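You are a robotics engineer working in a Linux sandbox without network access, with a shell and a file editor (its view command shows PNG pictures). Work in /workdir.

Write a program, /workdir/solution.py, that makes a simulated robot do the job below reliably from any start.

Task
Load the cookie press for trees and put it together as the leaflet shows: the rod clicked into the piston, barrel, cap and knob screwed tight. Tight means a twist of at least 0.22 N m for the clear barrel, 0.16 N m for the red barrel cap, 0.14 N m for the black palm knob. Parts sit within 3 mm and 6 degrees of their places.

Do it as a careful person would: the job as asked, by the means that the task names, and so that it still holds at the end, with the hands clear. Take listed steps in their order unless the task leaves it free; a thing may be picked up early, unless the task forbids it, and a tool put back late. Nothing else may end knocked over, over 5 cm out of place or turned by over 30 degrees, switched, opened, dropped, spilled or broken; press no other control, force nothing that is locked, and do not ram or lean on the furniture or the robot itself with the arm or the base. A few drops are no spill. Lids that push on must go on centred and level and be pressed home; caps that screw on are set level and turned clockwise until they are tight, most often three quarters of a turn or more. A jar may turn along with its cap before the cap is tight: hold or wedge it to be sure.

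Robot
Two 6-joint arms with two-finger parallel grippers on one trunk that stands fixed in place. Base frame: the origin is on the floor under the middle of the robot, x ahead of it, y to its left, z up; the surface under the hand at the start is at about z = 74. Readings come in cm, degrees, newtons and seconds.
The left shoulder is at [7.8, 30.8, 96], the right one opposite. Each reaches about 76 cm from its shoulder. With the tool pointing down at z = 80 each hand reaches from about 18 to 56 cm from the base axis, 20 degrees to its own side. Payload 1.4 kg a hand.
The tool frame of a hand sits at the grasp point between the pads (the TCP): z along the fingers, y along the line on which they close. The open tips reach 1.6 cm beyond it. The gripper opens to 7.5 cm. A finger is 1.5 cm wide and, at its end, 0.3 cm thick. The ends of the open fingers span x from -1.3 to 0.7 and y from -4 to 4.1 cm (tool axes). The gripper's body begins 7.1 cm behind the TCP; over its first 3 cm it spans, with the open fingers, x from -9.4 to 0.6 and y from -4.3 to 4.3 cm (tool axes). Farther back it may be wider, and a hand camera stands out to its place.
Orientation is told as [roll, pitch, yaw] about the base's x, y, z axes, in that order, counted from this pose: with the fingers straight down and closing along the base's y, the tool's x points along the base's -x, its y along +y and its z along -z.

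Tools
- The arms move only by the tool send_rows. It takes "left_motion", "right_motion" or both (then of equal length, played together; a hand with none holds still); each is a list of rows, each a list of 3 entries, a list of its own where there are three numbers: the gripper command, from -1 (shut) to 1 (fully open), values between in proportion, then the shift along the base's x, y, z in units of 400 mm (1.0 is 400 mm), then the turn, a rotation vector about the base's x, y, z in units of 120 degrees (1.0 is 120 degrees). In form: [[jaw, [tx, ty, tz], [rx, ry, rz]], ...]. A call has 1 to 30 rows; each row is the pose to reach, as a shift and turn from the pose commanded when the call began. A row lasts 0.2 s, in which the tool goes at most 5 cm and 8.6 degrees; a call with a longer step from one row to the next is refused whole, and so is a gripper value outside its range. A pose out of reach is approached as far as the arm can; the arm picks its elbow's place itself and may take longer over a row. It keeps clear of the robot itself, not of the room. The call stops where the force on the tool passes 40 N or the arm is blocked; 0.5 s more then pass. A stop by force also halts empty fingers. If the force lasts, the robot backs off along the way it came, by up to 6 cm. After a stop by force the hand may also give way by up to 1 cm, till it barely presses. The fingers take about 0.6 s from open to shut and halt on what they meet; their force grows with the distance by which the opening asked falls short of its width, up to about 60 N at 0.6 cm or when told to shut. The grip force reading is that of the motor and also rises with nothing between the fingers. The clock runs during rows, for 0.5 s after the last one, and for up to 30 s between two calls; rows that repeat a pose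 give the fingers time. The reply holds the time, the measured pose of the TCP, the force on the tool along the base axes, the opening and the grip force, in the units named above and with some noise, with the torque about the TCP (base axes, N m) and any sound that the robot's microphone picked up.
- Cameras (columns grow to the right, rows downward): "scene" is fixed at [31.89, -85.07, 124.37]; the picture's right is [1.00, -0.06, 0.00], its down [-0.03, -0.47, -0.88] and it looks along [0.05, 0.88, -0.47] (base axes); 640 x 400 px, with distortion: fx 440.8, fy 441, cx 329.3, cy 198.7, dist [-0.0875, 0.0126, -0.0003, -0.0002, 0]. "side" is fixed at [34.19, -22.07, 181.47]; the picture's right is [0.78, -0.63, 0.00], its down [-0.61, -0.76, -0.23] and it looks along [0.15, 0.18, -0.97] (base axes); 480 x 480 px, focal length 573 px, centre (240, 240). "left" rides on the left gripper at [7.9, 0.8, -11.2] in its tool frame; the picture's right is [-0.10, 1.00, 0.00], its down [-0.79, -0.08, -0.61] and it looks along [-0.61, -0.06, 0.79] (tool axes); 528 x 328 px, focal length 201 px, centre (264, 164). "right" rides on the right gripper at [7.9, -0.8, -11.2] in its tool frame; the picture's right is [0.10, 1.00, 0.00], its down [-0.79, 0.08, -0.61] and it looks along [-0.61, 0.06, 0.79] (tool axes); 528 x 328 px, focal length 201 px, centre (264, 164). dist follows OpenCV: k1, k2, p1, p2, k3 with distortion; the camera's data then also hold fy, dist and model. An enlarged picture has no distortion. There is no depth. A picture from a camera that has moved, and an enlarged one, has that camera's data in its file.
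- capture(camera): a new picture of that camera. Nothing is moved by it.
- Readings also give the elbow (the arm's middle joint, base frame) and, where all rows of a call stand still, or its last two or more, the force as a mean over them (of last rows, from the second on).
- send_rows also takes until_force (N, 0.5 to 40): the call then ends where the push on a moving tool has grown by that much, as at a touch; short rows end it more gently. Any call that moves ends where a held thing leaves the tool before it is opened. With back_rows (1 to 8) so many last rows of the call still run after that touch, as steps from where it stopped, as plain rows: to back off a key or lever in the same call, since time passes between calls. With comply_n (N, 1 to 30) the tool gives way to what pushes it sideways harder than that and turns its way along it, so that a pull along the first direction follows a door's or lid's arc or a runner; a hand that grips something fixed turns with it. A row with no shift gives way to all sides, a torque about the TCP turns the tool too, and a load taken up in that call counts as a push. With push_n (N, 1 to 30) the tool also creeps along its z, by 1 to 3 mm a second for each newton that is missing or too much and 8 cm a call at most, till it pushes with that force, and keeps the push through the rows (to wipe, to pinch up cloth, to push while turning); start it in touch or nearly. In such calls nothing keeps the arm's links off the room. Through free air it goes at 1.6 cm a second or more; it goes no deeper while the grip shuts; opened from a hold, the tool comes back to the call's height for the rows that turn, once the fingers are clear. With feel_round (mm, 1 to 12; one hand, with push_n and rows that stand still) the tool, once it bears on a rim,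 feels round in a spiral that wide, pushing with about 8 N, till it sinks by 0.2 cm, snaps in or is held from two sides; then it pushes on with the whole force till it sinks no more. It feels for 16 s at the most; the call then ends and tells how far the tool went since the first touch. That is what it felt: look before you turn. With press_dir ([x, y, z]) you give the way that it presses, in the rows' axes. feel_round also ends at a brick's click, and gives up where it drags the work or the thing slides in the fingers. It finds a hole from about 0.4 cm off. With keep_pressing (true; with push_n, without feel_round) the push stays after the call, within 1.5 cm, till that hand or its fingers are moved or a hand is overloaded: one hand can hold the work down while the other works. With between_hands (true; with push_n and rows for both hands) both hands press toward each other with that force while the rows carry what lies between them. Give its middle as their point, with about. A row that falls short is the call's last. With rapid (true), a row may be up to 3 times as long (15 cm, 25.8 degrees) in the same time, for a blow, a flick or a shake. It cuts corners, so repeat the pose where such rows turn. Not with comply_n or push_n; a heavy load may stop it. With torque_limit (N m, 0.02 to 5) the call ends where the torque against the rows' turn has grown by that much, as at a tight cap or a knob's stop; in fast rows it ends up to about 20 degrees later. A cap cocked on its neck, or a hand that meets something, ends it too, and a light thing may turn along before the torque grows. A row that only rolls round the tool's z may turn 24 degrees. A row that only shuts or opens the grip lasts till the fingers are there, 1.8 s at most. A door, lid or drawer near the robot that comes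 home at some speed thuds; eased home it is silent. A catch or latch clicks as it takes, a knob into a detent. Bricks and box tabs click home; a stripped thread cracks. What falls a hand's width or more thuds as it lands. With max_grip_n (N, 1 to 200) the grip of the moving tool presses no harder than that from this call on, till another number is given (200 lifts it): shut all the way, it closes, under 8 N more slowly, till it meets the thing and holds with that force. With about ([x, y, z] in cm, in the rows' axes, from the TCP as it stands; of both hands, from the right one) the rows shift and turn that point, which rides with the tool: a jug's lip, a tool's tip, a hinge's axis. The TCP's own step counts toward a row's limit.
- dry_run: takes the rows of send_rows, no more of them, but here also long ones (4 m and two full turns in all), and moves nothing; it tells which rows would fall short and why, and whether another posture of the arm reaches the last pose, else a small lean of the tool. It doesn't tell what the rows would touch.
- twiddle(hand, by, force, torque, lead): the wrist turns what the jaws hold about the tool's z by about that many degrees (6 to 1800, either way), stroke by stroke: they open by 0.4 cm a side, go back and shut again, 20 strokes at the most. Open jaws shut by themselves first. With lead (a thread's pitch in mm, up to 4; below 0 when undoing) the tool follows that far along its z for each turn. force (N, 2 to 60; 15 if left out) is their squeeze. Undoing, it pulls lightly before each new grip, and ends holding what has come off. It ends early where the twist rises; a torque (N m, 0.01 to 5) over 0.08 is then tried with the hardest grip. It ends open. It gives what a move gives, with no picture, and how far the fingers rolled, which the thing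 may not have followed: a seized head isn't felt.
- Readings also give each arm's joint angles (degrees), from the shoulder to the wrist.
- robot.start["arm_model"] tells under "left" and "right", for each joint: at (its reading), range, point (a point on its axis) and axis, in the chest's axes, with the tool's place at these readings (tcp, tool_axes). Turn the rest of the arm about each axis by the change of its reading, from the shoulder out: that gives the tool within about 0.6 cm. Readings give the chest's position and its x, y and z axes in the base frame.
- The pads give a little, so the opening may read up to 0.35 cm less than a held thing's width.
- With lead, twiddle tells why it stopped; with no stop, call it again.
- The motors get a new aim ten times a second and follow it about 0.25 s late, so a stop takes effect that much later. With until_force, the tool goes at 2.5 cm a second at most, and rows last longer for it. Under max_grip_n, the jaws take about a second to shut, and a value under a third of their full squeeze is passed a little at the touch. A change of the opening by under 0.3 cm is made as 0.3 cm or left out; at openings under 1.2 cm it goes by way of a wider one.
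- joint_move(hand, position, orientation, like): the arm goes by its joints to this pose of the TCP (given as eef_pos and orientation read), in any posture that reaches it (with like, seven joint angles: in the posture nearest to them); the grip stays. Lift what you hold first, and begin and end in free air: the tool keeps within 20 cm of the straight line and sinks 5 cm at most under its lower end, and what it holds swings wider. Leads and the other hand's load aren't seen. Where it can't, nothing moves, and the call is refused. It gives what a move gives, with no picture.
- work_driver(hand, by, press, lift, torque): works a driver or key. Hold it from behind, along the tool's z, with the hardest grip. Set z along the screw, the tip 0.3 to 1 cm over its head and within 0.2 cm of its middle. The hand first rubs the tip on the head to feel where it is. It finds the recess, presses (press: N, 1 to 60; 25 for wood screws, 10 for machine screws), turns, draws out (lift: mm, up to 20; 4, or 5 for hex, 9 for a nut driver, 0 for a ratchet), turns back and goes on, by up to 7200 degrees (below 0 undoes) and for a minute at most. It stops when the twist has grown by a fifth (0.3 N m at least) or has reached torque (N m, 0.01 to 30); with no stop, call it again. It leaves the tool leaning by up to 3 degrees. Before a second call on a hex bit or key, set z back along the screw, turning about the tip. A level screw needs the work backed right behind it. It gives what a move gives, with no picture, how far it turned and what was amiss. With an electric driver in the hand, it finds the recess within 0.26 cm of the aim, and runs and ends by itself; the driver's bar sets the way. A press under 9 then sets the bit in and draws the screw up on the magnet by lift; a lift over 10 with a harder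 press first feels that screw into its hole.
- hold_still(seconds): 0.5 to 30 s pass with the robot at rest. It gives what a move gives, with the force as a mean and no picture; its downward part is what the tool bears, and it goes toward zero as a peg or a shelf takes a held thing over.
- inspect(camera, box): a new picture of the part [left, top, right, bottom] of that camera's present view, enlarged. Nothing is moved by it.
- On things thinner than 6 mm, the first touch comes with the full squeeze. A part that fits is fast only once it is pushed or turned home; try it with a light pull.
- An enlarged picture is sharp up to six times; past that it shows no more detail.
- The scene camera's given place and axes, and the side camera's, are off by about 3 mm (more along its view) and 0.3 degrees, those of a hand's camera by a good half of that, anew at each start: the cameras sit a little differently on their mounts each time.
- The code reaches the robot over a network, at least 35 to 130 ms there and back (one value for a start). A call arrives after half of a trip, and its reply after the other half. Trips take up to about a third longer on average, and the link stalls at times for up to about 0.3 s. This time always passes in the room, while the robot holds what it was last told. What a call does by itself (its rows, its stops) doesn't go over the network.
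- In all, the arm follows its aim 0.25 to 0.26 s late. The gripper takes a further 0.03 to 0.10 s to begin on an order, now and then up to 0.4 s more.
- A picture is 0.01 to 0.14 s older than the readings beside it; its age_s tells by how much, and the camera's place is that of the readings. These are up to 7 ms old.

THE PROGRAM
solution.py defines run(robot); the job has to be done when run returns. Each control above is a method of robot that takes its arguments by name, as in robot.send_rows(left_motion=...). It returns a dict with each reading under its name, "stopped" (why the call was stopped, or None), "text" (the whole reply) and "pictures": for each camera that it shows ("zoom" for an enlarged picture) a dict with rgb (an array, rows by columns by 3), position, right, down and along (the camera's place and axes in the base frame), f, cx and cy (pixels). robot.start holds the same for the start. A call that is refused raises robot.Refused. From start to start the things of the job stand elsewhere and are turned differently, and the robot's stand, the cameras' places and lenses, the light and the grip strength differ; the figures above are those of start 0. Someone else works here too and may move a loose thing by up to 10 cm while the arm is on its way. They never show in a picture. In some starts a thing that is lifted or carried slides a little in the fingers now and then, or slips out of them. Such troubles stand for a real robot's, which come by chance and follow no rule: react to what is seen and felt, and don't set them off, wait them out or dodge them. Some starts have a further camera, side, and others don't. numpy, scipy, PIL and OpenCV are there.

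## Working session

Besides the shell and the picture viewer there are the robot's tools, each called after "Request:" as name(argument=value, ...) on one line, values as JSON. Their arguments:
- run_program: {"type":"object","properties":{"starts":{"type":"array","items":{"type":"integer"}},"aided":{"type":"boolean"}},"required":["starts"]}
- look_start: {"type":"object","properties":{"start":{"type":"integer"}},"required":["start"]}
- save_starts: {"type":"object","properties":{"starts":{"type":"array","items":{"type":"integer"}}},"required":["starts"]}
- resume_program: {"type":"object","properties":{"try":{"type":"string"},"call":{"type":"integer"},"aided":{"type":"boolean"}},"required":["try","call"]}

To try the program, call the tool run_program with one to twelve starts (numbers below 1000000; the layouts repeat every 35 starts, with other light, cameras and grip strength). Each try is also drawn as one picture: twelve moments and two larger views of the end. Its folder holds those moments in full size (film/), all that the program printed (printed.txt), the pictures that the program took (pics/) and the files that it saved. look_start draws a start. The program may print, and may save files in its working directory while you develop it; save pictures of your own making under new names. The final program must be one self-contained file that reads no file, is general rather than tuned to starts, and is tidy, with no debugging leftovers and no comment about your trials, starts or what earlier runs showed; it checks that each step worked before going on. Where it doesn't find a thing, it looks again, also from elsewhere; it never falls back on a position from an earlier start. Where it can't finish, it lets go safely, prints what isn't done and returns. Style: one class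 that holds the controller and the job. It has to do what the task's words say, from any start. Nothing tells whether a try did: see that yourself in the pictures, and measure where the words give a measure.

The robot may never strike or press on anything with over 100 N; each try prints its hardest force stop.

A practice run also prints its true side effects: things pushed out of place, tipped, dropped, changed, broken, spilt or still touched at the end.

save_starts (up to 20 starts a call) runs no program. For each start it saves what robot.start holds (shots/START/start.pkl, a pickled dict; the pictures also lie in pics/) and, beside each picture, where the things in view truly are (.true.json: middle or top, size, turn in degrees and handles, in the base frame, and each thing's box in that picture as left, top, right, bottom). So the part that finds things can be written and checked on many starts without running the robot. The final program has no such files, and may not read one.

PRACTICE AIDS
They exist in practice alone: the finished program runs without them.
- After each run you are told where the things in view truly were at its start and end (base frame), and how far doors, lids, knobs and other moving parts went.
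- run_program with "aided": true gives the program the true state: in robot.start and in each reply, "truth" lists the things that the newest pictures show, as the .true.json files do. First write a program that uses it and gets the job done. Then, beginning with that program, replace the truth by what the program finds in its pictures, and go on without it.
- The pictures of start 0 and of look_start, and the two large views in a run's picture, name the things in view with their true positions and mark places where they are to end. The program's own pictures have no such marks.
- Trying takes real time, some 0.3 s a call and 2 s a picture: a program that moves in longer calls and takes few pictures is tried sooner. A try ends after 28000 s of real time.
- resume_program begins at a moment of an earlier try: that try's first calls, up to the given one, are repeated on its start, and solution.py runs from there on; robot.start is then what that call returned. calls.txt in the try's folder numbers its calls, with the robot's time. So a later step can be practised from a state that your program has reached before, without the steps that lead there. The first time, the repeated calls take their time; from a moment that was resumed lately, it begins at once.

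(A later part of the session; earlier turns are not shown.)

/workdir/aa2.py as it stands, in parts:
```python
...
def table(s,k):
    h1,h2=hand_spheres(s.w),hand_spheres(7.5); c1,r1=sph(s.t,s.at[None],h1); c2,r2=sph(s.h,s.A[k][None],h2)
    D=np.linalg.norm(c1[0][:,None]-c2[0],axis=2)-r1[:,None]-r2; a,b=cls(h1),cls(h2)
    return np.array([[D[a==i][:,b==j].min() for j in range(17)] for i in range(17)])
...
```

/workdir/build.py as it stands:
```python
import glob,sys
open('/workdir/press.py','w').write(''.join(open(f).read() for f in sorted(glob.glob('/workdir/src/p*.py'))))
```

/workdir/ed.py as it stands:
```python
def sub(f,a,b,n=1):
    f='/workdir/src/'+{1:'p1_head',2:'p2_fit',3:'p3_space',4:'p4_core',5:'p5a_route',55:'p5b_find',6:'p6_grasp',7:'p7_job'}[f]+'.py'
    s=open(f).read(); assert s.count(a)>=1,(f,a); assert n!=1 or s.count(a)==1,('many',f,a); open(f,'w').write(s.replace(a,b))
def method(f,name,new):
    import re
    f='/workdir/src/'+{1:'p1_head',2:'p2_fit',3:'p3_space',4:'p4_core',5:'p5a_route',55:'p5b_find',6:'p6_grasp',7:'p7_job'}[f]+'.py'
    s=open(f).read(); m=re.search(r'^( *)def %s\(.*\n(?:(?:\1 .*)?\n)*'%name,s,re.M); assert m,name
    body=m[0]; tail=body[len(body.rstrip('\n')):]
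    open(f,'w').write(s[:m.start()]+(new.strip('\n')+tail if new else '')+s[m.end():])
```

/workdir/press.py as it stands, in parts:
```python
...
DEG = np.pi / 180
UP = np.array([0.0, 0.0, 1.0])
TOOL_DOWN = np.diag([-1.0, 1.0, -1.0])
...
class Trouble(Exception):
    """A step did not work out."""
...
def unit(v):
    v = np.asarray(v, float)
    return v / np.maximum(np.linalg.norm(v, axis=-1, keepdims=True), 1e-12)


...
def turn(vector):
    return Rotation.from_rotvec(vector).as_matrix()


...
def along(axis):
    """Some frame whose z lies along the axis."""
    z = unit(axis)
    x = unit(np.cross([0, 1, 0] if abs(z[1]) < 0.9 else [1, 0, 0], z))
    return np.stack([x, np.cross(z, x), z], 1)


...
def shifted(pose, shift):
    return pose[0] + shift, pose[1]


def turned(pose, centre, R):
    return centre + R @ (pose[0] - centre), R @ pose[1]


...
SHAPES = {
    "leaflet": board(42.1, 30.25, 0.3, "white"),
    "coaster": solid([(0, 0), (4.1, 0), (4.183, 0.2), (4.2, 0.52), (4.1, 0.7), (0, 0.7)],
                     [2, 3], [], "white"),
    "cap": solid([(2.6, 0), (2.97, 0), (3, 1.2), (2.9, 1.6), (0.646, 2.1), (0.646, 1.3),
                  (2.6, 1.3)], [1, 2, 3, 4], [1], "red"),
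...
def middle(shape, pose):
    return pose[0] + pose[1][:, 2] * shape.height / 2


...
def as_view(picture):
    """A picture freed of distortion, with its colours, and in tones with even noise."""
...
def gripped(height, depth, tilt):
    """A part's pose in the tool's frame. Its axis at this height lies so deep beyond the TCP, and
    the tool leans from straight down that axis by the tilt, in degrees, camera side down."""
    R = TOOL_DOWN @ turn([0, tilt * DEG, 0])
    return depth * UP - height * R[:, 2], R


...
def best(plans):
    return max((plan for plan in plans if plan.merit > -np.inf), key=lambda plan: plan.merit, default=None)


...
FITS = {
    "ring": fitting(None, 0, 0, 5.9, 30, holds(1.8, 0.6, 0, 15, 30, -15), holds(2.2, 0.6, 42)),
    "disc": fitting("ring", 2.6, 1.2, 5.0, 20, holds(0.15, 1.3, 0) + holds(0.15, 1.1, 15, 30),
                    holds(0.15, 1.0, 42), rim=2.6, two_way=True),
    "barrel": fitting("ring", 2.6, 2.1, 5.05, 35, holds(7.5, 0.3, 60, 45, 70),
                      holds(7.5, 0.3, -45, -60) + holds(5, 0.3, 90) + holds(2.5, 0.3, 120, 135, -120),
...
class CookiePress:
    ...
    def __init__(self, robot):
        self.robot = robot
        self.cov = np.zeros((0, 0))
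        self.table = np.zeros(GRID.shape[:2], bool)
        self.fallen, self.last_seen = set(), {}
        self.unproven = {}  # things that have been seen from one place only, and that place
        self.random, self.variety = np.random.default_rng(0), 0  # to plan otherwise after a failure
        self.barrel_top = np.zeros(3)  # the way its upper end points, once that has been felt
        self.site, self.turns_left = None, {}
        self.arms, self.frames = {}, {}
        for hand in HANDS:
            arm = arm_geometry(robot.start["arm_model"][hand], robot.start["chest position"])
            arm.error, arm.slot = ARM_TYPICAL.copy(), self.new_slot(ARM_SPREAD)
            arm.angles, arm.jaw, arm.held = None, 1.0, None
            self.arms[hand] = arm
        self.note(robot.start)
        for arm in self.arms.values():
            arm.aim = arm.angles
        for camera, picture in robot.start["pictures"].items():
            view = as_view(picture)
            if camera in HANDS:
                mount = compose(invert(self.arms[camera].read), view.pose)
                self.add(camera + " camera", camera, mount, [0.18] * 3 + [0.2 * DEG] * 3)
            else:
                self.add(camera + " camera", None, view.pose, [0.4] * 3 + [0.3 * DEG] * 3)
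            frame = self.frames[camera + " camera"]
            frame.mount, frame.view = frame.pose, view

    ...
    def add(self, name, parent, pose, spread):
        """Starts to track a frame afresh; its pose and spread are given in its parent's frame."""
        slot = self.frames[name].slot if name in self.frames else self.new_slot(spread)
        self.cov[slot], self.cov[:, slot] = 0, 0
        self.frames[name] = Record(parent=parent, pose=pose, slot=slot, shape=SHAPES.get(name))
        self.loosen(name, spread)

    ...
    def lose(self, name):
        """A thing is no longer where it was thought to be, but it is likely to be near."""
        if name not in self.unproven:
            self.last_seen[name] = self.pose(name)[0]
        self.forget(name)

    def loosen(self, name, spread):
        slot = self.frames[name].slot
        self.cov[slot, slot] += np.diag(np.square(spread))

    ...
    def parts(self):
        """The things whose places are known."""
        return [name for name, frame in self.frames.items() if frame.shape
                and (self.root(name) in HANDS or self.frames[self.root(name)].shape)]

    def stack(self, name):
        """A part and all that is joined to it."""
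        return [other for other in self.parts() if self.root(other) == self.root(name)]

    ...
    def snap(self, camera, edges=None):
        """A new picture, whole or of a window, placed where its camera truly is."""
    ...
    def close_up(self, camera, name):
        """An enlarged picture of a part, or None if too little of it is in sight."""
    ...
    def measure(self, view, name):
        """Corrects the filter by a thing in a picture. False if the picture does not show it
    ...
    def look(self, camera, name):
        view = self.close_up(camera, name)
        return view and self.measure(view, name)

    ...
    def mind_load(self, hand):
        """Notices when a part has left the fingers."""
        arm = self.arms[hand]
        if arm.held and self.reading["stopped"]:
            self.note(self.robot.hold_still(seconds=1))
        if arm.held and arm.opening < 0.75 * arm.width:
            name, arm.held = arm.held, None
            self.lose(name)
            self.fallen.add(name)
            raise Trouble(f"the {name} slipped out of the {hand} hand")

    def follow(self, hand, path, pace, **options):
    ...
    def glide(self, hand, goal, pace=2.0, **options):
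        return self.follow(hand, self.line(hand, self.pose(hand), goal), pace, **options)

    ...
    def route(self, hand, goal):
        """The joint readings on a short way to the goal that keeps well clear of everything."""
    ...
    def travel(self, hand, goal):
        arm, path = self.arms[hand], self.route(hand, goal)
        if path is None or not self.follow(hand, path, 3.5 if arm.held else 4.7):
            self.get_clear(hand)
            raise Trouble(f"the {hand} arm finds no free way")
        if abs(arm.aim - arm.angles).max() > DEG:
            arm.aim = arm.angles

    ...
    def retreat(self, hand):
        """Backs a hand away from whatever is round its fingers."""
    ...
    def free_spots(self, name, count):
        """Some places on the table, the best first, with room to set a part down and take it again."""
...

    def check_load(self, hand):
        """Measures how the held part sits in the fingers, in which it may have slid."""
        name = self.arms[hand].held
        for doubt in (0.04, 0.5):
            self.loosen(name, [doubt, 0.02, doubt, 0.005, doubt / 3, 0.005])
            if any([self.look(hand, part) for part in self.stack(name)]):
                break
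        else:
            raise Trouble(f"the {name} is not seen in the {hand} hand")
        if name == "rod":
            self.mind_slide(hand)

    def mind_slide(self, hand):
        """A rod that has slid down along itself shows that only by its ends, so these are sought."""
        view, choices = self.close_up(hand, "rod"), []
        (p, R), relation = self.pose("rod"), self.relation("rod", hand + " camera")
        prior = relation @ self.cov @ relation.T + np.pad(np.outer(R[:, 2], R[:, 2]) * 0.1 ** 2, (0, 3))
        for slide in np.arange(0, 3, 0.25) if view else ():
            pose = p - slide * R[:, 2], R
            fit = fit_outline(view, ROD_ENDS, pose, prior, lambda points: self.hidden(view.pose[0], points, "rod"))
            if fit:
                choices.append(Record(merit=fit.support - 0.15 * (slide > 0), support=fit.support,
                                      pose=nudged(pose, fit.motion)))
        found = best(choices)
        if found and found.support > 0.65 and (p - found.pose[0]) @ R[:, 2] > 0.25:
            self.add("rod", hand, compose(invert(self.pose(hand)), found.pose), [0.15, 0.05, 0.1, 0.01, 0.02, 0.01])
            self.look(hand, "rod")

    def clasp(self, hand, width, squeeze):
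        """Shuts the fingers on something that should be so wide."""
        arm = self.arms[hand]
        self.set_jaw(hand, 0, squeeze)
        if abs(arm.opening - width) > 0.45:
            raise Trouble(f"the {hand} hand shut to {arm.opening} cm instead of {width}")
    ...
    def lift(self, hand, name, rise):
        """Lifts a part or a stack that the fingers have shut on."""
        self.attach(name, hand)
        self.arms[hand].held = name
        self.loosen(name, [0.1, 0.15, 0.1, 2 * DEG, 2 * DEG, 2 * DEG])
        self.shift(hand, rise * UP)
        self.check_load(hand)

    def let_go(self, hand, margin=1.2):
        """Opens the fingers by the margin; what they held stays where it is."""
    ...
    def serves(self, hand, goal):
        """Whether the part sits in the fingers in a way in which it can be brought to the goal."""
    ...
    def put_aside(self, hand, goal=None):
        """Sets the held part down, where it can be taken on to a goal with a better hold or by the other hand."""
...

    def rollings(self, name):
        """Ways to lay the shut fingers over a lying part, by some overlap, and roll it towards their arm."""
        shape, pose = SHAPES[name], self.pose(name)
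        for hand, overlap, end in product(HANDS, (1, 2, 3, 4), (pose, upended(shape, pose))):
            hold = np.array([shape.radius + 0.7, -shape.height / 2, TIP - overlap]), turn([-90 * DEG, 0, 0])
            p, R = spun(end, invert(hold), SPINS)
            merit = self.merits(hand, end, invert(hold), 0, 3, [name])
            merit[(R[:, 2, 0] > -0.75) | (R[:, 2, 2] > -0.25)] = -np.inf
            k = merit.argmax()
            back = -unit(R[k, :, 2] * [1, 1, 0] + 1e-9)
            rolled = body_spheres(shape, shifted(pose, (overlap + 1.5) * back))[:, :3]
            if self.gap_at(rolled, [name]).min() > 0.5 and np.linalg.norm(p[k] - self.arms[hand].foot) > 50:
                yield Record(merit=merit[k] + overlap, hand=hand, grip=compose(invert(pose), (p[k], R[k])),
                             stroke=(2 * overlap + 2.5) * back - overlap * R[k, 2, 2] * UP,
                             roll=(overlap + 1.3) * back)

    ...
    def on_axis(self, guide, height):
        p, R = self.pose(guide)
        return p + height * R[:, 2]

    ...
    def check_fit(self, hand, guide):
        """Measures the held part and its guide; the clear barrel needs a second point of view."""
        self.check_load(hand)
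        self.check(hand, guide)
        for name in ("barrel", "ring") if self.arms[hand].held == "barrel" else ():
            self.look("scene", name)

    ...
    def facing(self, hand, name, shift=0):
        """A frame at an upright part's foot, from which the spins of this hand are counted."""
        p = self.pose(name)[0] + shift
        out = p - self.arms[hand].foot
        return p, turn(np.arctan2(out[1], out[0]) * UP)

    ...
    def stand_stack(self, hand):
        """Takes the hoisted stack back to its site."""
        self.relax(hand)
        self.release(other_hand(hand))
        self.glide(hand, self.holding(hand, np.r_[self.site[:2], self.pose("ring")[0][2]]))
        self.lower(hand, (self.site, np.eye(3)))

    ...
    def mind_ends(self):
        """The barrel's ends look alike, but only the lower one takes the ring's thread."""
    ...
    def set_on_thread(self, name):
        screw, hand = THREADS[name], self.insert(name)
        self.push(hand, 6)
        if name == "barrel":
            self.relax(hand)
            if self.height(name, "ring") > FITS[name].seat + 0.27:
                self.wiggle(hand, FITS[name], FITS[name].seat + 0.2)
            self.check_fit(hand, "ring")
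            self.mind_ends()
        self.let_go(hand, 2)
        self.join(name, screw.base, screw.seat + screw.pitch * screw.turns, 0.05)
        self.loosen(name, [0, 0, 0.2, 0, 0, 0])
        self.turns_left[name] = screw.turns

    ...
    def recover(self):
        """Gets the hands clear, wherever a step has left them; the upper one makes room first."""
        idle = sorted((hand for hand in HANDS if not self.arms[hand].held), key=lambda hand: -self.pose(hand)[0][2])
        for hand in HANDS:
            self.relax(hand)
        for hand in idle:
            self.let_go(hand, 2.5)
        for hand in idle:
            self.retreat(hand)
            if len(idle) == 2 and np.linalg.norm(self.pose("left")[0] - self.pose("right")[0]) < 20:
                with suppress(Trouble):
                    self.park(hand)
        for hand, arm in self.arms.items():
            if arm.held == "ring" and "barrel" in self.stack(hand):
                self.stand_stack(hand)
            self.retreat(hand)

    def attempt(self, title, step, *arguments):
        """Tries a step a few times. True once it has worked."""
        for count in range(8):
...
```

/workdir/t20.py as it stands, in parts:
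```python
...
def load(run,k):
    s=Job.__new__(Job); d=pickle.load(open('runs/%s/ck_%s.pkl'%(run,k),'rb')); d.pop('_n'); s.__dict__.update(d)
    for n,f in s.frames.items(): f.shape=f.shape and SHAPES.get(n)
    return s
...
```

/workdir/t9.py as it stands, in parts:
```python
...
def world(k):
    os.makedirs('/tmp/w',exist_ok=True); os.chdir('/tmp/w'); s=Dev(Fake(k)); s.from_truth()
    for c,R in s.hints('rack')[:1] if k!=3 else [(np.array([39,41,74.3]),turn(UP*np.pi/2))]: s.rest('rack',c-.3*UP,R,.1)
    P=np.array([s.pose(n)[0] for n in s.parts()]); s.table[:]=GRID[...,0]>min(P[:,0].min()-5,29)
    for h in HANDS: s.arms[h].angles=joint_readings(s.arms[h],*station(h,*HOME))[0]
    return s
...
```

```bash
cd /workdir; grep -n "TAKE barrel" runs/055_start68/log.txt; cp -r src src_055; python - <<'E'
from ed import *
method(6,'check_load','''
    def check_load(self, hand):
        """Measures how the held part sits in the fingers, in which it may have slid."""
        arm, name = self.arms[hand], self.arms[hand].held
        for doubt in (0.04, 0.5):
            self.loosen(name, [doubt, 0.02, doubt, 0.005, doubt / 3, 0.005])
            if any([self.look(hand, part) for part in self.stack(name)]):
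                arm.unseen = 0
                return name == "rod" and self.mind_slide(hand)
        if self.stack(name) == [name]:
            arm.unseen += 1
            if self.mind_swing(hand):
                raise Trouble(f"the {name} has swung round in the {hand} hand")
        raise Trouble(f"the {name} is not seen in the {hand} hand")

    def mind_swing(self, hand):
        """Seeks a held part that has turned far between the pads, sliding as well. True if it is found."""
        name, view, choices = self.arms[hand].held, self.snap(hand), []
        hold, spread = self.frames[name].pose, [0.6, 0.05, 0.6, 0.01, 0.08, 0.01]
        for angle, share in product(np.arange(-100, 101, 12.5) * DEG, (-0.3, -0.15, 0, 0.15)):
            pose = turned(shifted(hold, -share * SHAPES[name].height * hold[1][:, 2]), np.zeros(3), turn([0, angle, 0]))
            self.add(name, hand, pose, spread)
            fit = self.fit(view, name)
            if fit and fit.match > 0.35 and fit.share > 0.45:
                choices.append(Record(merit=fit.support - fit.surprise / 200, pose=pose))
        found = best(choices)
        if found and found.merit > 0.55:
            self.add(name, hand, found.pose, spread)
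            if self.measure(view, name) and self.look(hand, name):
                return True
        self.add(name, hand, hold, [0.3, 0.05, 0.3, 0.01, 0.05, 0.01])
        return False
''')
sub(4,"arm.angles, arm.jaw, arm.held = None, 1.0, None","arm.angles, arm.jaw, arm.held, arm.unseen = None, 1.0, None, 0")
sub(6,'''    def rollings(self, name):''','''    def shed(self, hand):
        """Lowers a part whose place in the fingers is unknown till it meets the table, and lets it go."""
        arm, name = self.arms[hand], self.arms[hand].held
        spot = self.free_spots(name, 1)[0]
        self.travel(hand, (spot + (SHAPES[name].height + 4) * UP, self.facing(hand, name)[1] @ TOOL_DOWN))
        for height in np.arange(SHAPES[name].height + 2, 1.5, -1):
            if not self.glide(hand, (spot + height * UP, self.pose(hand)[1]), 0.5) or arm.force[2] > 5:
                break
        self.let_go(hand, 2.5)
        self.retreat(hand)
        self.lose(name)
        self.fallen.add(name)
        arm.unseen = 0

    def rollings(self, name):''')
sub(7,'''                self.stand_stack(hand)
            self.retreat(hand)
''','''                self.stand_stack(hand)
            self.retreat(hand)
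            if arm.held and arm.unseen > 2:
                self.shed(hand)
''')
sub(7,'''            self.check_fit(hand, "ring")
            self.mind_ends()
''','''            self.check_fit(hand, "ring")
            self.mind_ends()
            height = self.height(name, "ring")
            if height > FITS[name].seat + 0.27 < 9 * np.linalg.norm(self.pose(name)[0] - self.on_axis("ring", height)):
                raise Trouble("the barrel stands on the ring's rim")
''')
sub(7,'''            height = self.height(name, "ring")
            if height > FITS[name].seat + 0.27 < 9 * np.linalg.norm(self.pose(name)[0] - self.on_axis("ring", height)):
''','''            miss = self.pose(name)[0] - self.on_axis("ring", FITS[name].seat)
            if miss[2] > 0.27 and np.hypot(*miss[:2]) > 0.25:
''')
sub(6,'''        self.arms[hand].held = name
        self.loosen(name, [0.1, 0.15''','''        self.arms[hand].held, self.arms[hand].unseen = name, 0
        self.loosen(name, [0.1, 0.15''')
sub(6,'''        self.fallen.add(name)
        arm.unseen = 0
''','''        self.fallen.add(name)
''')
E
python build.py; cat > t34.py <<'E'
from t9 import *
def trial(run,fn,hand,name,hold,opening):
    s=world(0); s.overlays=False
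    for n in s.parts(): s.frames[n].shape=None
    s.arms[hand].opening=opening; s.add(name,hand,hold,[.12,.15,.12,2*DEG,2*DEG,2*DEG]); s.arms[hand].held=name
    f='/workdir/runs/%s/pics/%s'%(run,fn); j=json.load(open(f+'.json')); j['rgb']=cv2.imread(f+'.png')[...,::-1].copy(); view=as_view(j); view.camera=hand+' camera'
    s.close_up=lambda c,n:(setattr(view,'pose',s.pose(view.camera)),view)[1]; s.snap=lambda c,e=None:s.close_up(c,None)
    t=time.time()
    try: s.check_load(hand); r='ok'
    except Trouble as e: r=str(e)
    p,R=s.frames[name].pose
    print(fn,r,'mid',(p+R[:,2]*SHAPES[name].height/2).round(1),'axis',R[:,2].round(2),'sup %.2f'%s.last_fit.support,'%.1fs'%(time.time()-t))
for fn in ('112_zoom','115_zoom','116_zoom','120_zoom','121_zoom','127_zoom'):
  for tilt in (60,70):
    trial('055_start68',fn,'left','barrel',gripped(7.5,.3,tilt),5.02)
E
python t34.py 2>&1 | grep -v "^  @"
```

```text
176:TAKE barrel left merit 8.3 tool z [-0.15 -0.33 -0.93]
112_zoom ok mid [ 2.1 -0.1  1.8] axis [-0.89 -0.01 -0.45] sup 0.57 0.1s
112_zoom ok mid [ 2.4 -0.1  1.1] axis [-0.94 -0.   -0.34] sup 0.74 0.1s
115_zoom the barrel has swung round in the left hand mid [ 0.1 -0.1  5.4] axis [-0.28 -0.01 -0.96] sup 0.70 4.8s
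115_zoom the barrel has swung round in the left hand mid [ 0.3 -0.1  5.3] axis [-0.28 -0.01 -0.96] sup 0.70 5.5s
116_zoom the barrel has swung round in the left hand mid [ 0.1 -0.1  5.4] axis [-0.28 -0.01 -0.96] sup 0.71 5.5s
116_zoom the barrel has swung round in the left hand mid [ 0.2 -0.1  5.3] axis [-0.28 -0.01 -0.96] sup 0.71 5.9s
120_zoom the barrel has swung round in the left hand mid [-1.1  0.   0.3] axis [ 0.47 -0.   -0.88] sup 0.58 5.5s
120_zoom the barrel has swung round in the left hand mid [ 0.1 -0.   5.4] axis [-0.27 -0.01 -0.96] sup 0.67 5.5s
121_zoom the barrel is not seen in the left hand mid [2.2 0.  1.6] axis [-0.87  0.   -0.5 ] sup 0.39 4.4s
121_zoom the barrel has swung round in the left hand mid [ 0.1 -0.   5.4] axis [-0.27 -0.01 -0.96] sup 0.69 4.4s
127_zoom the barrel has swung round in the left hand mid [-2.6  0.   3.7] axis [ 0.68  0.01 -0.73] sup 0.63 4.5s
127_zoom the barrel has swung round in the left hand mid [-0.2 -0.   5.9] axis [-0.29 -0.   -0.96] sup 0.68 4.5s
```

```bash
cd /workdir; python - <<'E'
from ed import *
method(6,'mind_swing','''
    def mind_swing(self, hand):
        """Seeks a held part that has turned far between the pads, and may have slid too. True if it is found."""
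        name, view, choices = self.arms[hand].held, self.snap(hand), []
        hold, spread = self.frames[name].pose, [0.6, 0.05, 0.6, 0.01, 0.08, 0.01]
        axis, half = hold[1][:, 2], SHAPES[name].height / 2
        slides = [slide for slide in (0, -1.5, 1.5, -3, 3) if abs(hold[0] @ axis + half + slide) < half + 1]
        for angle, slide in product(np.arange(-100, 101, 12.5) * DEG, slides):
            pose = turned(shifted(hold, slide * axis), np.zeros(3), turn([0, angle, 0]))
            self.add(name, hand, pose, spread)
            fit = self.fit(view, name)
            if fit and fit.match > 0.35 and fit.share > 0.45:
                choices.append(Record(merit=fit.support - fit.surprise / 200, pose=pose))
        found = best(choices)
        if found and found.merit > 0.6:
            self.add(name, hand, found.pose, spread)
            if self.measure(view, name) and self.look(hand, name):
                return True
        self.add(name, hand, hold, [0.3, 0.05, 0.3, 0.01, 0.05, 0.01])
        return False
''')
E
python build.py; python t34.py 2>&1 | grep -v "^  @"; grep -n -B3 -A3 "is not seen in" runs/048_start46/log.txt | cut -c1-200 | head -40; cat slide.py | head -40; awk 'length>120' press.py | wc -l; python -m pyflakes press.py
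```

```text
112_zoom ok mid [ 2.1 -0.1  1.8] axis [-0.89 -0.01 -0.45] sup 0.57 0.1s
112_zoom ok mid [ 2.4 -0.1  1.1] axis [-0.94 -0.   -0.34] sup 0.74 0.1s
115_zoom the barrel has swung round in the left hand mid [ 0.1 -0.1  5.4] axis [-0.28 -0.01 -0.96] sup 0.70 6.4s
115_zoom the barrel has swung round in the left hand mid [ 0.5 -0.1 -4.3] axis [-0.13 -0.01  0.99] sup 0.72 6.6s
116_zoom the barrel has swung round in the left hand mid [ 0.1 -0.1  5.5] axis [-0.28 -0.01 -0.96] sup 0.71 6.8s
116_zoom the barrel has swung round in the left hand mid [-0.1 -0.   5.9] axis [-0.28 -0.01 -0.96] sup 0.69 6.7s
120_zoom the barrel is not seen in the left hand mid [2.2 0.  1.6] axis [-0.87  0.   -0.5 ] sup 0.51 6.3s
120_zoom the barrel has swung round in the left hand mid [ 0.5 -0.1 -4.6] axis [-0.13 -0.01  0.99] sup 0.68 6.6s
121_zoom the barrel has swung round in the left hand mid [-0.2 -0.   6. ] axis [-0.26 -0.   -0.96] sup 0.64 5.9s
121_zoom the barrel has swung round in the left hand mid [ 0.5 -0.1 -4.6] axis [-0.13 -0.01  0.99] sup 0.66 5.9s
127_zoom the barrel has swung round in the left hand mid [-0.  -0.1  5.8] axis [-0.28 -0.01 -0.96] sup 0.65 6.6s
127_zoom the barrel has swung round in the left hand mid [ 0.5 -0.1 -4.4] axis [-0.13 -0.02  0.99] sup 0.69 6.9s
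448-#248 t285 send r n24 j1.00 d[  0.67  37.38 -18.8 ]  p [27.77, -1.67, 88.37] F [-0.3, -1.0, 2.4] T [-0.02, 0.02, 0.0] w 7.49 g 0.0  
449-  @249 right barrel sup 0.42 sur 6 m0.6 sh0.8 REJECT d[-0.04 -0.03 -0.02] r[ 0.25 -0.14  0.  ] barrel c[28.63 -1.82 84.3 ] tilt 0.3 0.09s
450-  @250 right barrel sup 0.44 sur 4 m0.7 sh0.9 REJECT d[ 0.14 -0.67  0.14] r[-11.79  -3.     0.45] barrel c[28.55 -1.74 84.29] tilt 0.3 0.09s
451:TROUBLE the barrel is not seen in the right hand | check_load:1526 < bring:1597 < insert:1818 < set_on_thread:2095 < screw_on:2136
452-#251 t286 send l n2 j1.00 d[0. 0. 0.]  p [26.13, 37.54, 105.73] F [-0.1, -0.1, -0.7] T [0.02, 0.02, -0.04] w 7.46 g 0.1  
453-  @252 scene leaflet sup 0.98 sur 0 m0.9 sh1.0 d[ 0. -0.  0.] r[ 0.01 -0.01 -0.  ] leaflet c[69.92 -2.26 87.3 ] tilt 60.0 0.03s
454-  @252 scene heart sup 0.88 sur 0 m1.0 sh1.0 d[-0.  0.  0.] r[-0.01 -0.   -0.  ] heart c[28.78 12.49 76.37] tilt 0.4 0.03s
--
466-#253 t290 send r n7 j1.00 d[-0.62  0.08  0.46]  p [27.08, -1.65, 88.89] F [0.4, -0.8, 3.0] T [-0.09, 0.02, 0.07] w 7.49 g 0.2  
467-  @254 right barrel sup 0.44 sur 1 m0.6 sh1.0 REJECT d[-0.06 -0.18  0.02] r[ 0.02  0.05 -0.  ] barrel c[28.37 -1.69 84.26] tilt 0.6 0.11s
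468-  @255 right barrel sup 0.44 sur 18 m1.0 sh1.0 REJECT d[-0.13  0.17  0.66] r[-30.13   4.52  -1.81] barrel c[28.38 -1.71 84.27] tilt 0.6 0.10s
469:TROUBLE the barrel is not seen in the right hand | check_load:1526 < bring:1597 < insert:1818 < set_on_thread:2095 < screw_on:2136
470-#256 t291 send l n2 j1.00 d[0. 0. 0.]  p [26.13, 37.54, 105.73] F [-0.2, 0.0, 0.8] T [-0.02, 0.01, -0.04] w 7.46 g 0.0  
471-  @257 scene leaflet sup 0.98 sur 0 m0.9 sh1.0 d[ 0. -0.  0.] r[ 0.01 -0.01 -0.  ] leaflet c[69.93 -2.27 87.3 ] tilt 60.0 0.03s
472-  @257 scene heart sup 0.88 sur 0 m1.0 sh1.0 d[-0.  0.  0.] r[-0.01 -0.01  0.01] heart c[28.78 12.49 76.38] tilt 0.4 0.03s
--
484-#258 t294 send r n2 j1.00 d[ 0.07  0.04 -0.11]  p [27.01, -1.66, 88.51] F [-0.2, 0.2, 0.8] T [-0.01, 0.0, 0.0] w 7.49 g 0.1  
485-  @259 right barrel sup 0.55 sur 8 m1.0 sh0.9 REJECT d[-0.06  0.16 -1.27] r[-16.59   2.29   0.24] barrel c[28.23 -1.74 83.97] tilt 0.6 0.10s
486-  @260 right barrel sup 0.54 sur 6 m1.0 sh0.9 REJECT d[ 0.03  0.63 -1.38] r[-16.65   2.72  -0.89] barrel c[28.23 -1.74 83.97] tilt 0.6 0.11s
487:TROUBLE the barrel is not seen in the right hand | check_load:1526 < bring:1597 < insert:1818 < set_on_thread:2095 < screw_on:2136
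488-CHECKPOINT 4 call 260
489-STEP 4 clear the hands t294 wall 11
490-#261 t295 send l n2 j1.00 d[0. 0. 0.]  p [26.13, 37.54, 105.73] F [-0.3, -0.1, 0.1] T [0.03, -0.01, -0.02] w 7.46 g 0.0  
--
492-#262 t298 send r n8 j1.00 d[  1.31 -11.65  -2.21]  p [28.53, -12.97, 86.71] F [0.2, -0.6, 2.6] T [-0.02, 0.03, 0.04] w 7.49 g 0.2  
493-  @263 right barrel sup 0.54 sur 11 m0.5 sh1.0 REJECT d[-0.1   0.36  0.46] r[-10.26   2.64  -1.92] barrel c[ 29.27 -12.67  82.9 ] tilt 0.8 0.11s
494-  @264 right barrel sup 0.54 sur 7 m0.5 sh1.0 REJECT d[-0.05  0.05  0.53] r[-11.34   3.34  -2.62] barrel c[ 29.27 -12.67  82.9 ] tilt 0.8 0.11s
495:TROUBLE the barrel is not seen in the right hand | check_load:1526 < bring:1597 < set_down:1615 < set_down:104 < stand_back:2229
496-#265 t299 send r n2 j1.00 d[0.08 0.32 0.18]  p [28.51, -12.82, 86.71] F [-0.8, -0.1, 0.3] T [0.0, -0.02, 0.0] w 7.49 g 0.0  
497-#266 t300 send l n2 j1.00 d[0. 0. 0.]  p [26.13, 37.54, 105.73] F [0.2, 0.3, 0.4] T [-0.02, 0.0, 0.01] w 7.46 g 0.1  
498-#267 t301 send r n2 j1.00 d[-0.04  0.12 -0.04]  p [28.36, -12.69, 86.62] F [-0.2, -0.3, 0.6] T [0.01, 0.0, 0.01] w 7.49 g 0.1  
import sys; sys.path.insert(0,'/workdir')
from dev import *
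class Slide(Job):
    """grips the rod too high once, while believing the planned hold"""
    until=7; todo=True
    def take(s,name,plan):
        key=int(abs(s.robot.start['left_eef_pos'][0])*100)
        if name=='rod' and s.todo and s.amount:
            s.todo=False; s.pending=s.amount; plan.grip=shifted(plan.grip,s.amount*UP); s.log('INJECT slide',s.amount)
        super().take(name,plan)
    def lift(s,hand,name,rise):
        if name=='rod' and s.__dict__.get('pending'):
            p,R=s.frames['rod'].pose; s.frames['rod'].pose=p+s.pending*R[:,2],R; s.pending=0
        super().lift(hand,name,rise)
    def mind_slide(s,hand):
        h=s.height(hand,'rod'); super().mind_slide(hand); s.log('SLIDE %.2f -> %.2f'%(h,s.height(hand,'rod')),s.show('rod'))
def run(robot):
    s=Slide(robot); k=np.round(robot.start['left_eef_pos'][0]*100).astype(int)
    import json
    ref=json.load(open('/workdir/runs/054_start68/pics/000_scene.json'))['position']
    is68=np.linalg.norm(np.array(ref)-robot.start['pictures']['scene']['position'])<.05
    s.amount=0 if is68 else [0.5,0.8,1.2,1.7,2.1][k%5]
    s.main()
0
python3.13: No module named pyflakes
```

```bash
cd /workdir; python - <<'E'
from ed import *
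sub(6,'''            fit = self.fit(view, name)
            if fit and fit.match > 0.35 and fit.share > 0.45:
                choices.append(Record(merit=fit.support - fit.surprise / 200, pose=pose))
        found = best(choices)
        if found and found.merit > 0.6:''','''            fit = middle(SHAPES[name], pose)[2] > -1.5 and self.fit(view, name)
            if fit and fit.match > 0.35 and fit.share > 0.45:
                choices.append(Record(merit=fit.support - fit.surprise / 200, pose=pose))
        found = best(choices)
        if found and found.merit > 0.58:''')
E
python build.py; python t34.py 2>&1 | grep -v "^  @"; cat > t35.py <<'E'
from t9 import *
s=world(5); s.overlays=False
hand='left'; print(s.parts())
s.table[:]=True
s.arms[hand].opening=5.02; s.arms[hand].width=5.02
s.add('barrel',hand,(np.array([1.5,0,10.2]),along(unit(np.array([-.28,0,-.96])))),[.1]*3+[.02]*3); s.arms[hand].held='barrel'
goal=((s.on_axis('ring',2.1),np.eye(3)),3,['ring'])
print(s.serves(hand,goal))
s.set_down=lambda h,p: print('set down',p[0].round(1),p[1][:,2].round(2))
t=time.time(); s.put_aside(hand,goal); print(time.time()-t)
s.travel=lambda h,g: print('travel',g[0].round(1),g[1].round(2), s.route(h,g) is not None)
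s.glide=lambda h,g,p=2: (print('glide',g[0].round(1)),True)[1]
s.let_go=lambda *a: setattr(s.arms[hand],'held',None); s.retreat=lambda h:0
s.shed(hand); print(s.parts(),s.fallen)
E
python t35.py 2>&1 | tail -30
```

```text
112_zoom ok mid [ 2.1 -0.1  1.8] axis [-0.89 -0.01 -0.45] sup 0.57 0.1s
112_zoom ok mid [ 2.4 -0.1  1.1] axis [-0.94 -0.   -0.34] sup 0.74 0.1s
115_zoom the barrel has swung round in the left hand mid [ 0.1 -0.1  5.4] axis [-0.28 -0.01 -0.96] sup 0.70 5.4s
115_zoom the barrel has swung round in the left hand mid [ 0.3 -0.1  5.5] axis [-0.28 -0.01 -0.96] sup 0.70 5.7s
116_zoom the barrel has swung round in the left hand mid [ 0.1 -0.1  5.5] axis [-0.28 -0.01 -0.96] sup 0.71 6.0s
116_zoom the barrel has swung round in the left hand mid [-0.1 -0.   5.9] axis [-0.28 -0.01 -0.96] sup 0.69 5.8s
120_zoom the barrel has swung round in the left hand mid [-1.1  0.   0.3] axis [ 0.47 -0.   -0.88] sup 0.58 5.9s
120_zoom the barrel has swung round in the left hand mid [ 0.1 -0.   5.4] axis [-0.27 -0.01 -0.96] sup 0.67 6.0s
121_zoom the barrel has swung round in the left hand mid [-0.2 -0.   6. ] axis [-0.26 -0.   -0.96] sup 0.64 5.5s
121_zoom the barrel has swung round in the left hand mid [-0.4 -0.   5.8] axis [-0.23 -0.   -0.97] sup 0.62 5.6s
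127_zoom the barrel has swung round in the left hand mid [-0.  -0.1  5.8] axis [-0.28 -0.01 -0.96] sup 0.65 5.9s
127_zoom the barrel has swung round in the left hand mid [-0.2 -0.   6. ] axis [-0.29 -0.   -0.96] sup 0.67 5.3s
['ring', 'disc', 'dough', 'piston', 'collar', 'barrel', 'rod', 'cap', 'knob', 'heart', 'star', 'coaster', 'holder', 'rack']
False
set down [39.  5. 74.] [0. 0. 1.]
1.9026203155517578
travel [33. -3. 88.] [[-0.94 -0.35  0.  ]
 [-0.35  0.94  0.  ]
 [ 0.    0.   -1.  ]] True
glide [33. -3. 86.]
glide [33. -3. 85.]
glide [33. -3. 84.]
glide [33. -3. 83.]
glide [33. -3. 82.]
glide [33. -3. 81.]
glide [33. -3. 80.]
glide [33. -3. 79.]
glide [33. -3. 78.]
glide [33. -3. 77.]
glide [33. -3. 76.]
['ring', 'disc', 'dough', 'piston', 'collar', 'rod', 'cap', 'knob', 'heart', 'star', 'coaster', 'holder', 'rack'] {'barrel'}
```

```bash
cd /workdir; python - <<'E'
from ed import *
sub(6,"found.merit > 0.58","found.merit > 0.6")
E
python build.py; cp press.py solution.py; cp -r src src_056; awk 'length>120' solution.py | wc -l; python -c "import ast;ast.parse(open('solution.py').read())"; grep -n "open(\|import" solution.py
```

```text
0
8:import re
9:from contextlib import suppress
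10:from itertools import product
11:from types import SimpleNamespace as Record
13:import cv2
14:import numpy as np
15:from scipy import ndimage
16:from scipy.spatial import ConvexHull, cKDTree
17:from scipy.spatial.transform import Rotation
```

Request:
run_program(starts=[74,75,76,77,78,79,80,81])

```text
start 74: the program ran to its end; ended at 1014 s after 769 calls; force stops 0; side effects: none; picture: runs/056_start74/film.png
truly, at the start (base frame, cm): foot ring middle [25.3, 6.4, 75.3], turned -177.0 degrees; green tree disc middle [34.0, 26.0, 76.3], turned -90.0 degrees; dough log middle [50.2, 41.3, 77.8], turned 143.0 degrees; white piston middle [47.0, 5.5, 75.1], turned -89.0 degrees; orange stop collar middle [55.5, -3.8, 75.2], turned 49.0 degrees; clear barrel middle [36.6, 3.8, 76.6], turned 31.0 degrees; steel rod middle [50.0, -17.0, 80.1], turned -90.0 degrees; red barrel cap middle [30.5, -14.0, 75.0], turned -170.0 degrees; black palm knob middle [57.0, -19.5, 75.4], turned 90.0 degrees; pink heart disc middle [34.0, 17.5, 76.3], turned -90.0 degrees; yellow star disc middle [34.0, 34.5, 76.3], turned -90.0 degrees; white coaster middle [49.0, 30.0, 74.3], turned -90.0 degrees; leaflet middle [76.7, 9.0, 87.3], turned -97.0 degrees
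truly, at the end (base frame, cm): foot ring middle [28.7, -5.6, 75.3], turned 129.0 degrees; green tree disc middle [28.6, -5.6, 75.3], turned 171.0 degrees; dough log middle [28.6, -5.6, 79.3], turned 59.0 degrees; white piston middle [28.7, -5.6, 84.2], turned -140.0 degrees; orange stop collar middle [28.7, -5.6, 87.6], turned 56.0 degrees; clear barrel middle [28.7, -5.6, 80.5], turned 60.0 degrees; steel rod middle [28.7, -5.6, 89.4], turned -77.0 degrees; red barrel cap middle [28.7, -5.6, 85.4], turned -32.0 degrees; black palm knob middle [28.7, -5.6, 95.2], turned 119.0 degrees; yellow star disc middle [34.0, 34.5, 76.3], turned -90.0 degrees; pink heart disc middle [34.0, 17.5, 76.3], turned -90.0 degrees; white coaster middle [49.0, 30.0, 74.3], turned -90.0 degrees
The cookie press is ready.

start 75: the program ran to its end; ended at 1143 s after 892 calls; force stops 0; side effects: none; picture: runs/056_start75/film.png
truly, at the start (base frame, cm): foot ring middle [30.5, -13.5, 75.3], turned -171.0 degrees; green tree disc middle [34.0, 26.0, 76.3], turned -90.0 degrees; dough log middle [25.5, 4.9, 77.8], turned 73.0 degrees; white piston middle [27.1, -23.6, 75.1], turned 139.0 degrees; orange stop collar middle [47.0, -10.2, 75.2], turned -66.0 degrees; clear barrel middle [47.0, 3.9, 76.6], turned 77.0 degrees; steel rod middle [50.0, -17.0, 80.1], turned -90.0 degrees; red barrel cap middle [40.9, -25.4, 75.0], turned 87.0 degrees; black palm knob middle [29.8, -31.8, 75.4], turned -60.0 degrees; pink heart disc middle [34.0, 17.5, 76.3], turned -90.0 degrees; yellow star disc middle [34.0, 34.5, 76.3], turned -90.0 degrees; white coaster middle [49.0, 30.0, 74.3], turned -90.0 degrees
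truly, at the end (base frame, cm): foot ring middle [27.2, -9.4, 75.3], turned 137.0 degrees; green tree disc middle [27.2, -9.4, 75.3], turned 151.0 degrees; dough log middle [27.4, -9.4, 79.3], turned 37.0 degrees; white piston middle [27.3, -9.4, 84.2], turned 109.0 degrees; orange stop collar middle [27.3, -9.4, 87.6], turned -35.0 degrees; clear barrel middle [27.2, -9.4, 80.5], turned 138.0 degrees; steel rod middle [27.3, -9.4, 89.4], turned -98.0 degrees; red barrel cap middle [27.2, -9.4, 85.4], turned -4.0 degrees; black palm knob middle [27.3, -9.4, 95.2], turned 18.0 degrees; yellow star disc middle [34.0, 34.5, 76.3], turned -90.0 degrees; pink heart disc middle [34.0, 17.5, 76.3], turned -90.0 degrees; white coaster middle [49.0, 30.0, 74.3], turned -90.0 degrees
Trouble with 'screw the barrel tight': the barrel has been moved
Trouble with 'screw the barrel tight': the barrel has swung round in the left hand
The cookie press is ready.

start 76: the program ran to its end; ended at 1075 s after 804 calls; force stops 0; side effects: none; picture: runs/056_start76/film.png
truly, at the start (base frame, cm): foot ring middle [59.3, 27.4, 75.3], turned -153.0 degrees; green tree disc middle [39.0, 41.0, 76.3], turned -90.0 degrees; dough log middle [43.0, 21.3, 77.8], turned 4.0 degrees; white piston middle [53.9, 13.3, 75.1], turned 140.0 degrees; orange stop collar middle [56.9, -8.4, 75.2], turned -94.0 degrees; clear barrel middle [31.2, 39.7, 76.6], turned -76.0 degrees; steel rod middle [55.0, -2.0, 80.1], turned -90.0 degrees; red barrel cap middle [34.6, -9.1, 75.0], turned -12.0 degrees; black palm knob middle [51.5, -15.6, 75.4], turned -66.0 degrees; pink heart disc middle [39.0, 32.5, 76.3], turned -90.0 degrees; yellow star disc middle [39.0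, 49.5, 76.3], turned -90.0 degrees; white coaster middle [54.0, 45.0, 74.3], turned -90.0 degrees
truly, at the end (base frame, cm): foot ring middle [29.8, 4.9, 75.3], turned 117.0 degrees; green tree disc middle [29.8, 4.9, 75.3], turned 162.0 degrees; dough log middle [29.8, 4.8, 79.3], turned -47.0 degrees; white piston middle [29.8, 4.9, 84.2], turned 82.0 degrees; orange stop collar middle [29.8, 4.9, 87.6], turned -72.0 degrees; clear barrel middle [29.8, 4.9, 80.5], turned 65.0 degrees; steel rod middle [29.8, 4.8, 89.4], turned -101.0 degrees; red barrel cap middle [29.8, 4.9, 85.4], turned 126.0 degrees; black palm knob middle [29.8, 4.8, 95.2], turned -38.0 degrees; pink heart disc middle [39.0, 32.5, 76.3], turned -90.0 degrees; yellow star disc middle [39.0, 49.5, 76.3], turned -90.0 degrees; white coaster middle [54.0, 45.0, 74.3], turned -90.0 degrees
Trouble with 'screw the barrel tight': the barrel is the wrong way up
The cookie press is ready.

start 77: the program ran to its end; ended at 1095 s after 790 calls; force stops 0; side effects: none; picture: runs/056_start77/film.png
truly, at the start (base frame, cm): foot ring middle [32.4, -3.1, 75.3], turned -176.0 degrees; green tree disc middle [39.4, 35.6, 76.3], turned -88.0 degrees; dough log middle [66.4, 17.6, 77.8], turned 92.0 degrees; white piston middle [55.9, 14.6, 75.1], turned 139.0 degrees; orange stop collar middle [45.7, -11.2, 75.2], turned -46.0 degrees; clear barrel middle [35.3, 9.3, 76.6], turned 90.0 degrees; steel rod middle [55.0, -7.0, 80.1], turned -90.0 degrees; red barrel cap middle [53.8, 0.1, 75.0], turned 90.0 degrees; black palm knob middle [46.9, -27.9, 75.4], turned 167.0 degrees; pink heart disc middle [39.0, 27.5, 76.3], turned -90.0 degrees; yellow star disc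 middle [39.0, 44.5, 76.3], turned -90.0 degrees; white coaster middle [54.0, 40.0, 74.3], turned -90.0 degrees
truly, at the end (base frame, cm): foot ring middle [29.7, -5.6, 75.3], turned 132.0 degrees; green tree disc middle [29.7, -5.5, 75.3], turned 155.0 degrees; dough log middle [29.6, -5.4, 79.3], turned 27.0 degrees; white piston middle [29.7, -5.6, 84.2], turned 80.0 degrees; orange stop collar middle [29.7, -5.6, 87.6], turned -27.0 degrees; clear barrel middle [29.7, -5.6, 80.5], turned 59.0 degrees; steel rod middle [29.7, -5.6, 89.4], turned -89.0 degrees; red barrel cap middle [29.7, -5.6, 85.4], turned 179.0 degrees; black palm knob middle [29.7, -5.6, 95.2], turned -154.0 degrees; yellow star disc middle [39.0, 44.5, 76.3], turned -90.0 degrees; pink heart disc middle [39.0, 27.5, 76.3], turned -90.0 degrees; white coaster middle [54.0, 40.0, 74.3], turned -90.0 degrees
The cookie press is ready.

start 78: the program ran to its end; ended at 999 s after 737 calls; force stops 0; side effects: none; picture: runs/056_start78/film.png
truly, at the start (base frame, cm): foot ring middle [56.2, -2.9, 75.3], turned 136.0 degrees; green tree disc middle [33.6, 20.5, 76.3], turned -91.0 degrees; dough log middle [42.6, 2.9, 77.8], turned 46.0 degrees; white piston middle [30.8, -6.4, 75.1], turned -166.0 degrees; orange stop collar middle [24.9, -9.8, 75.2], turned -95.0 degrees; clear barrel middle [52.6, 10.0, 76.6], turned 148.0 degrees; steel rod middle [50.0, -22.0, 80.1], turned -90.0 degrees; red barrel cap middle [43.6, -6.8, 75.0], turned -3.0 degrees; black palm knob middle [38.3, -14.7, 75.4], turned 167.0 degrees; pink heart disc middle [34.0, 12.5, 76.3], turned -90.0 degrees; yellow star disc middle [34.0, 29.5, 76.3], turned -90.0 degrees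; white coaster middle [49.0, 25.0, 74.3], turned -90.0 degrees
truly, at the end (base frame, cm): foot ring middle [28.9, 2.3, 75.3], turned 118.0 degrees; green tree disc middle [28.9, 2.3, 75.3], turned -171.0 degrees; dough log middle [28.9, 2.3, 79.3], turned 13.0 degrees; white piston middle [28.9, 2.2, 84.2], turned 179.0 degrees; orange stop collar middle [28.9, 2.2, 87.6], turned -95.0 degrees; clear barrel middle [28.9, 2.3, 80.5], turned -158.0 degrees; steel rod middle [28.9, 2.2, 89.4], turned -64.0 degrees; red barrel cap middle [28.9, 2.3, 85.4], turned -41.0 degrees; black palm knob middle [28.9, 2.2, 95.2], turned -164.0 degrees; yellow star disc middle [34.0, 29.5, 76.3], turned -90.0 degrees; pink heart disc middle [34.0, 12.5, 76.3], turned -90.0 degrees; white coaster middle [49.0, 25.0, 74.3], turned -90.0 degrees
The cookie press is ready.

start 79: the program ran to its end; ended at 1058 s after 838 calls; force stops 0; side effects: none; picture: runs/056_start79/film.png
truly, at the start (base frame, cm): foot ring middle [35.1, 4.6, 75.3], turned -171.0 degrees; green tree disc middle [44.0, 21.0, 76.3], turned -90.0 degrees; dough log middle [70.1, 20.9, 77.8], turned -11.0 degrees; white piston middle [38.3, -10.1, 75.1], turned 49.0 degrees; orange stop collar middle [52.3, -22.9, 75.2], turned 105.0 degrees; clear barrel middle [56.0, -4.7, 76.6], turned -80.0 degrees; steel rod middle [60.0, -22.0, 80.1], turned -90.0 degrees; red barrel cap middle [60.2, -35.9, 75.0], turned -54.0 degrees; black palm knob middle [42.9, -52.1, 75.4], turned 81.0 degrees; pink heart disc middle [44.0, 12.5, 76.3], turned -90.0 degrees; yellow star disc middle [44.0, 29.5, 76.3], turned -90.0 degrees
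truly, at the end (base frame, cm): foot ring middle [35.2, 2.5, 75.3], turned 131.0 degrees; green tree disc middle [35.1, 2.5, 75.3], turned 163.0 degrees; dough log middle [35.2, 2.5, 79.3], turned -62.0 degrees; white piston middle [35.2, 2.5, 84.2], turned 40.0 degrees; orange stop collar middle [35.2, 2.5, 87.6], turned 138.0 degrees; clear barrel middle [35.2, 2.5, 80.5], turned 149.0 degrees; steel rod middle [35.2, 2.5, 89.4], turned -86.0 degrees; red barrel cap middle [35.2, 2.5, 85.4], turned -145.0 degrees; black palm knob middle [35.2, 2.5, 95.2], turned 138.0 degrees; yellow star disc middle [44.0, 29.5, 76.3], turned -90.0 degrees; pink heart disc middle [44.0, 12.5, 76.3], turned -90.0 degrees
Trouble with 'lay the tree disc into the ring': the left hand shut to 0.0 cm instead of 5.0
The cookie press is ready.

start 80: the program ran to its end; ended at 1065 s after 872 calls; force stops 0; side effects: none; picture: runs/056_start80/film.png
truly, at the start (base frame, cm): foot ring middle [33.1, -23.3, 75.3], turned -12.0 degrees; green tree disc middle [34.0, 21.0, 76.3], turned -90.0 degrees; dough log middle [49.7, 3.1, 77.8], turned 87.0 degrees; white piston middle [56.0, -19.9, 75.1], turned -172.0 degrees; orange stop collar middle [45.2, -44.4, 75.2], turned -164.0 degrees; clear barrel middle [36.5, 2.0, 76.6], turned -1.0 degrees; steel rod middle [50.0, -22.0, 80.1], turned -90.0 degrees; red barrel cap middle [34.9, -39.3, 75.0], turned 15.0 degrees; black palm knob middle [45.9, -27.9, 75.4], turned -55.0 degrees; pink heart disc middle [34.0, 12.5, 76.3], turned -90.0 degrees; yellow star disc middle [34.0, 29.5, 76.3], turned -90.0 degrees; white coaster middle [49.0, 25.0, 74.3], turned -90.0 degrees
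truly, at the end (base frame, cm): foot ring middle [28.7, -10.2, 75.3], turned -38.0 degrees; green tree disc middle [28.7, -10.3, 75.3], turned -140.0 degrees; dough log middle [28.8, -10.0, 79.3], turned 40.0 degrees; white piston middle [28.7, -10.2, 84.2], turned -141.0 degrees; orange stop collar middle [28.7, -10.2, 87.6], turned -97.0 degrees; clear barrel middle [28.7, -10.2, 80.5], turned -144.0 degrees; steel rod middle [28.7, -10.2, 89.4], turned -81.0 degrees; red barrel cap middle [28.7, -10.2, 85.4], turned -55.0 degrees; black palm knob middle [28.7, -10.2, 95.2], turned -46.0 degrees; yellow star disc middle [34.0, 29.5, 76.3], turned -90.0 degrees; pink heart disc middle [34.0, 12.5, 76.3], turned -90.0 degrees; white coaster middle [49.0, 25.0, 74.3], turned -90.0 degrees
The cookie press is ready.

start 81: the program ran to its end; ended at 1309 s after 970 calls; force stops 0; side effects: none; picture: runs/056_start81/film.png
truly, at the start (base frame, cm): foot ring middle [41.4, 3.1, 75.3], turned -178.0 degrees; green tree disc middle [28.9, 20.8, 76.3], turned -90.0 degrees; dough log middle [45.9, 18.2, 78.5], turned 62.0 degrees; white piston middle [34.4, -27.9, 75.1], turned 119.0 degrees; orange stop collar middle [35.5, -36.8, 75.2], turned -84.0 degrees; clear barrel middle [29.9, -8.1, 76.6], turned -48.0 degrees; steel rod middle [45.0, -22.0, 80.1], turned -90.0 degrees; red barrel cap middle [22.1, -23.0, 75.0], turned 47.0 degrees; black palm knob middle [46.2, -16.9, 75.4], turned 94.0 degrees; pink heart disc middle [29.0, 12.5, 76.3], turned -90.0 degrees; yellow star disc middle [29.0, 29.5, 76.3], turned -90.0 degrees; white coaster middle [46.4, 20.9, 74.3], turned -97.0 degrees
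truly, at the end (base frame, cm): foot ring middle [32.0, 4.0, 75.3], turned 68.0 degrees; green tree disc middle [32.1, 4.0, 75.3], turned -159.0 degrees; dough log middle [32.1, 4.0, 79.3], turned 28.0 degrees; white piston middle [32.0, 4.0, 84.2], turned 178.0 degrees; orange stop collar middle [32.0, 4.0, 87.6], turned -6.0 degrees; clear barrel middle [32.0, 4.0, 80.5], turned -168.0 degrees; steel rod middle [32.0, 3.9, 89.4], turned -84.0 degrees; red barrel cap middle [32.0, 4.0, 85.4], turned -176.0 degrees; black palm knob middle [32.0, 3.9, 95.2], turned 67.0 degrees; yellow star disc middle [29.0, 29.5, 76.3], turned -90.0 degrees; pink heart disc middle [29.0, 12.5, 76.3], turned -90.0 degrees; white coaster middle [46.4, 20.9, 74.3], turned -97.0 degrees
Trouble with 'screw the knob tight': the knob is not where it was
The cookie press is ready.
```

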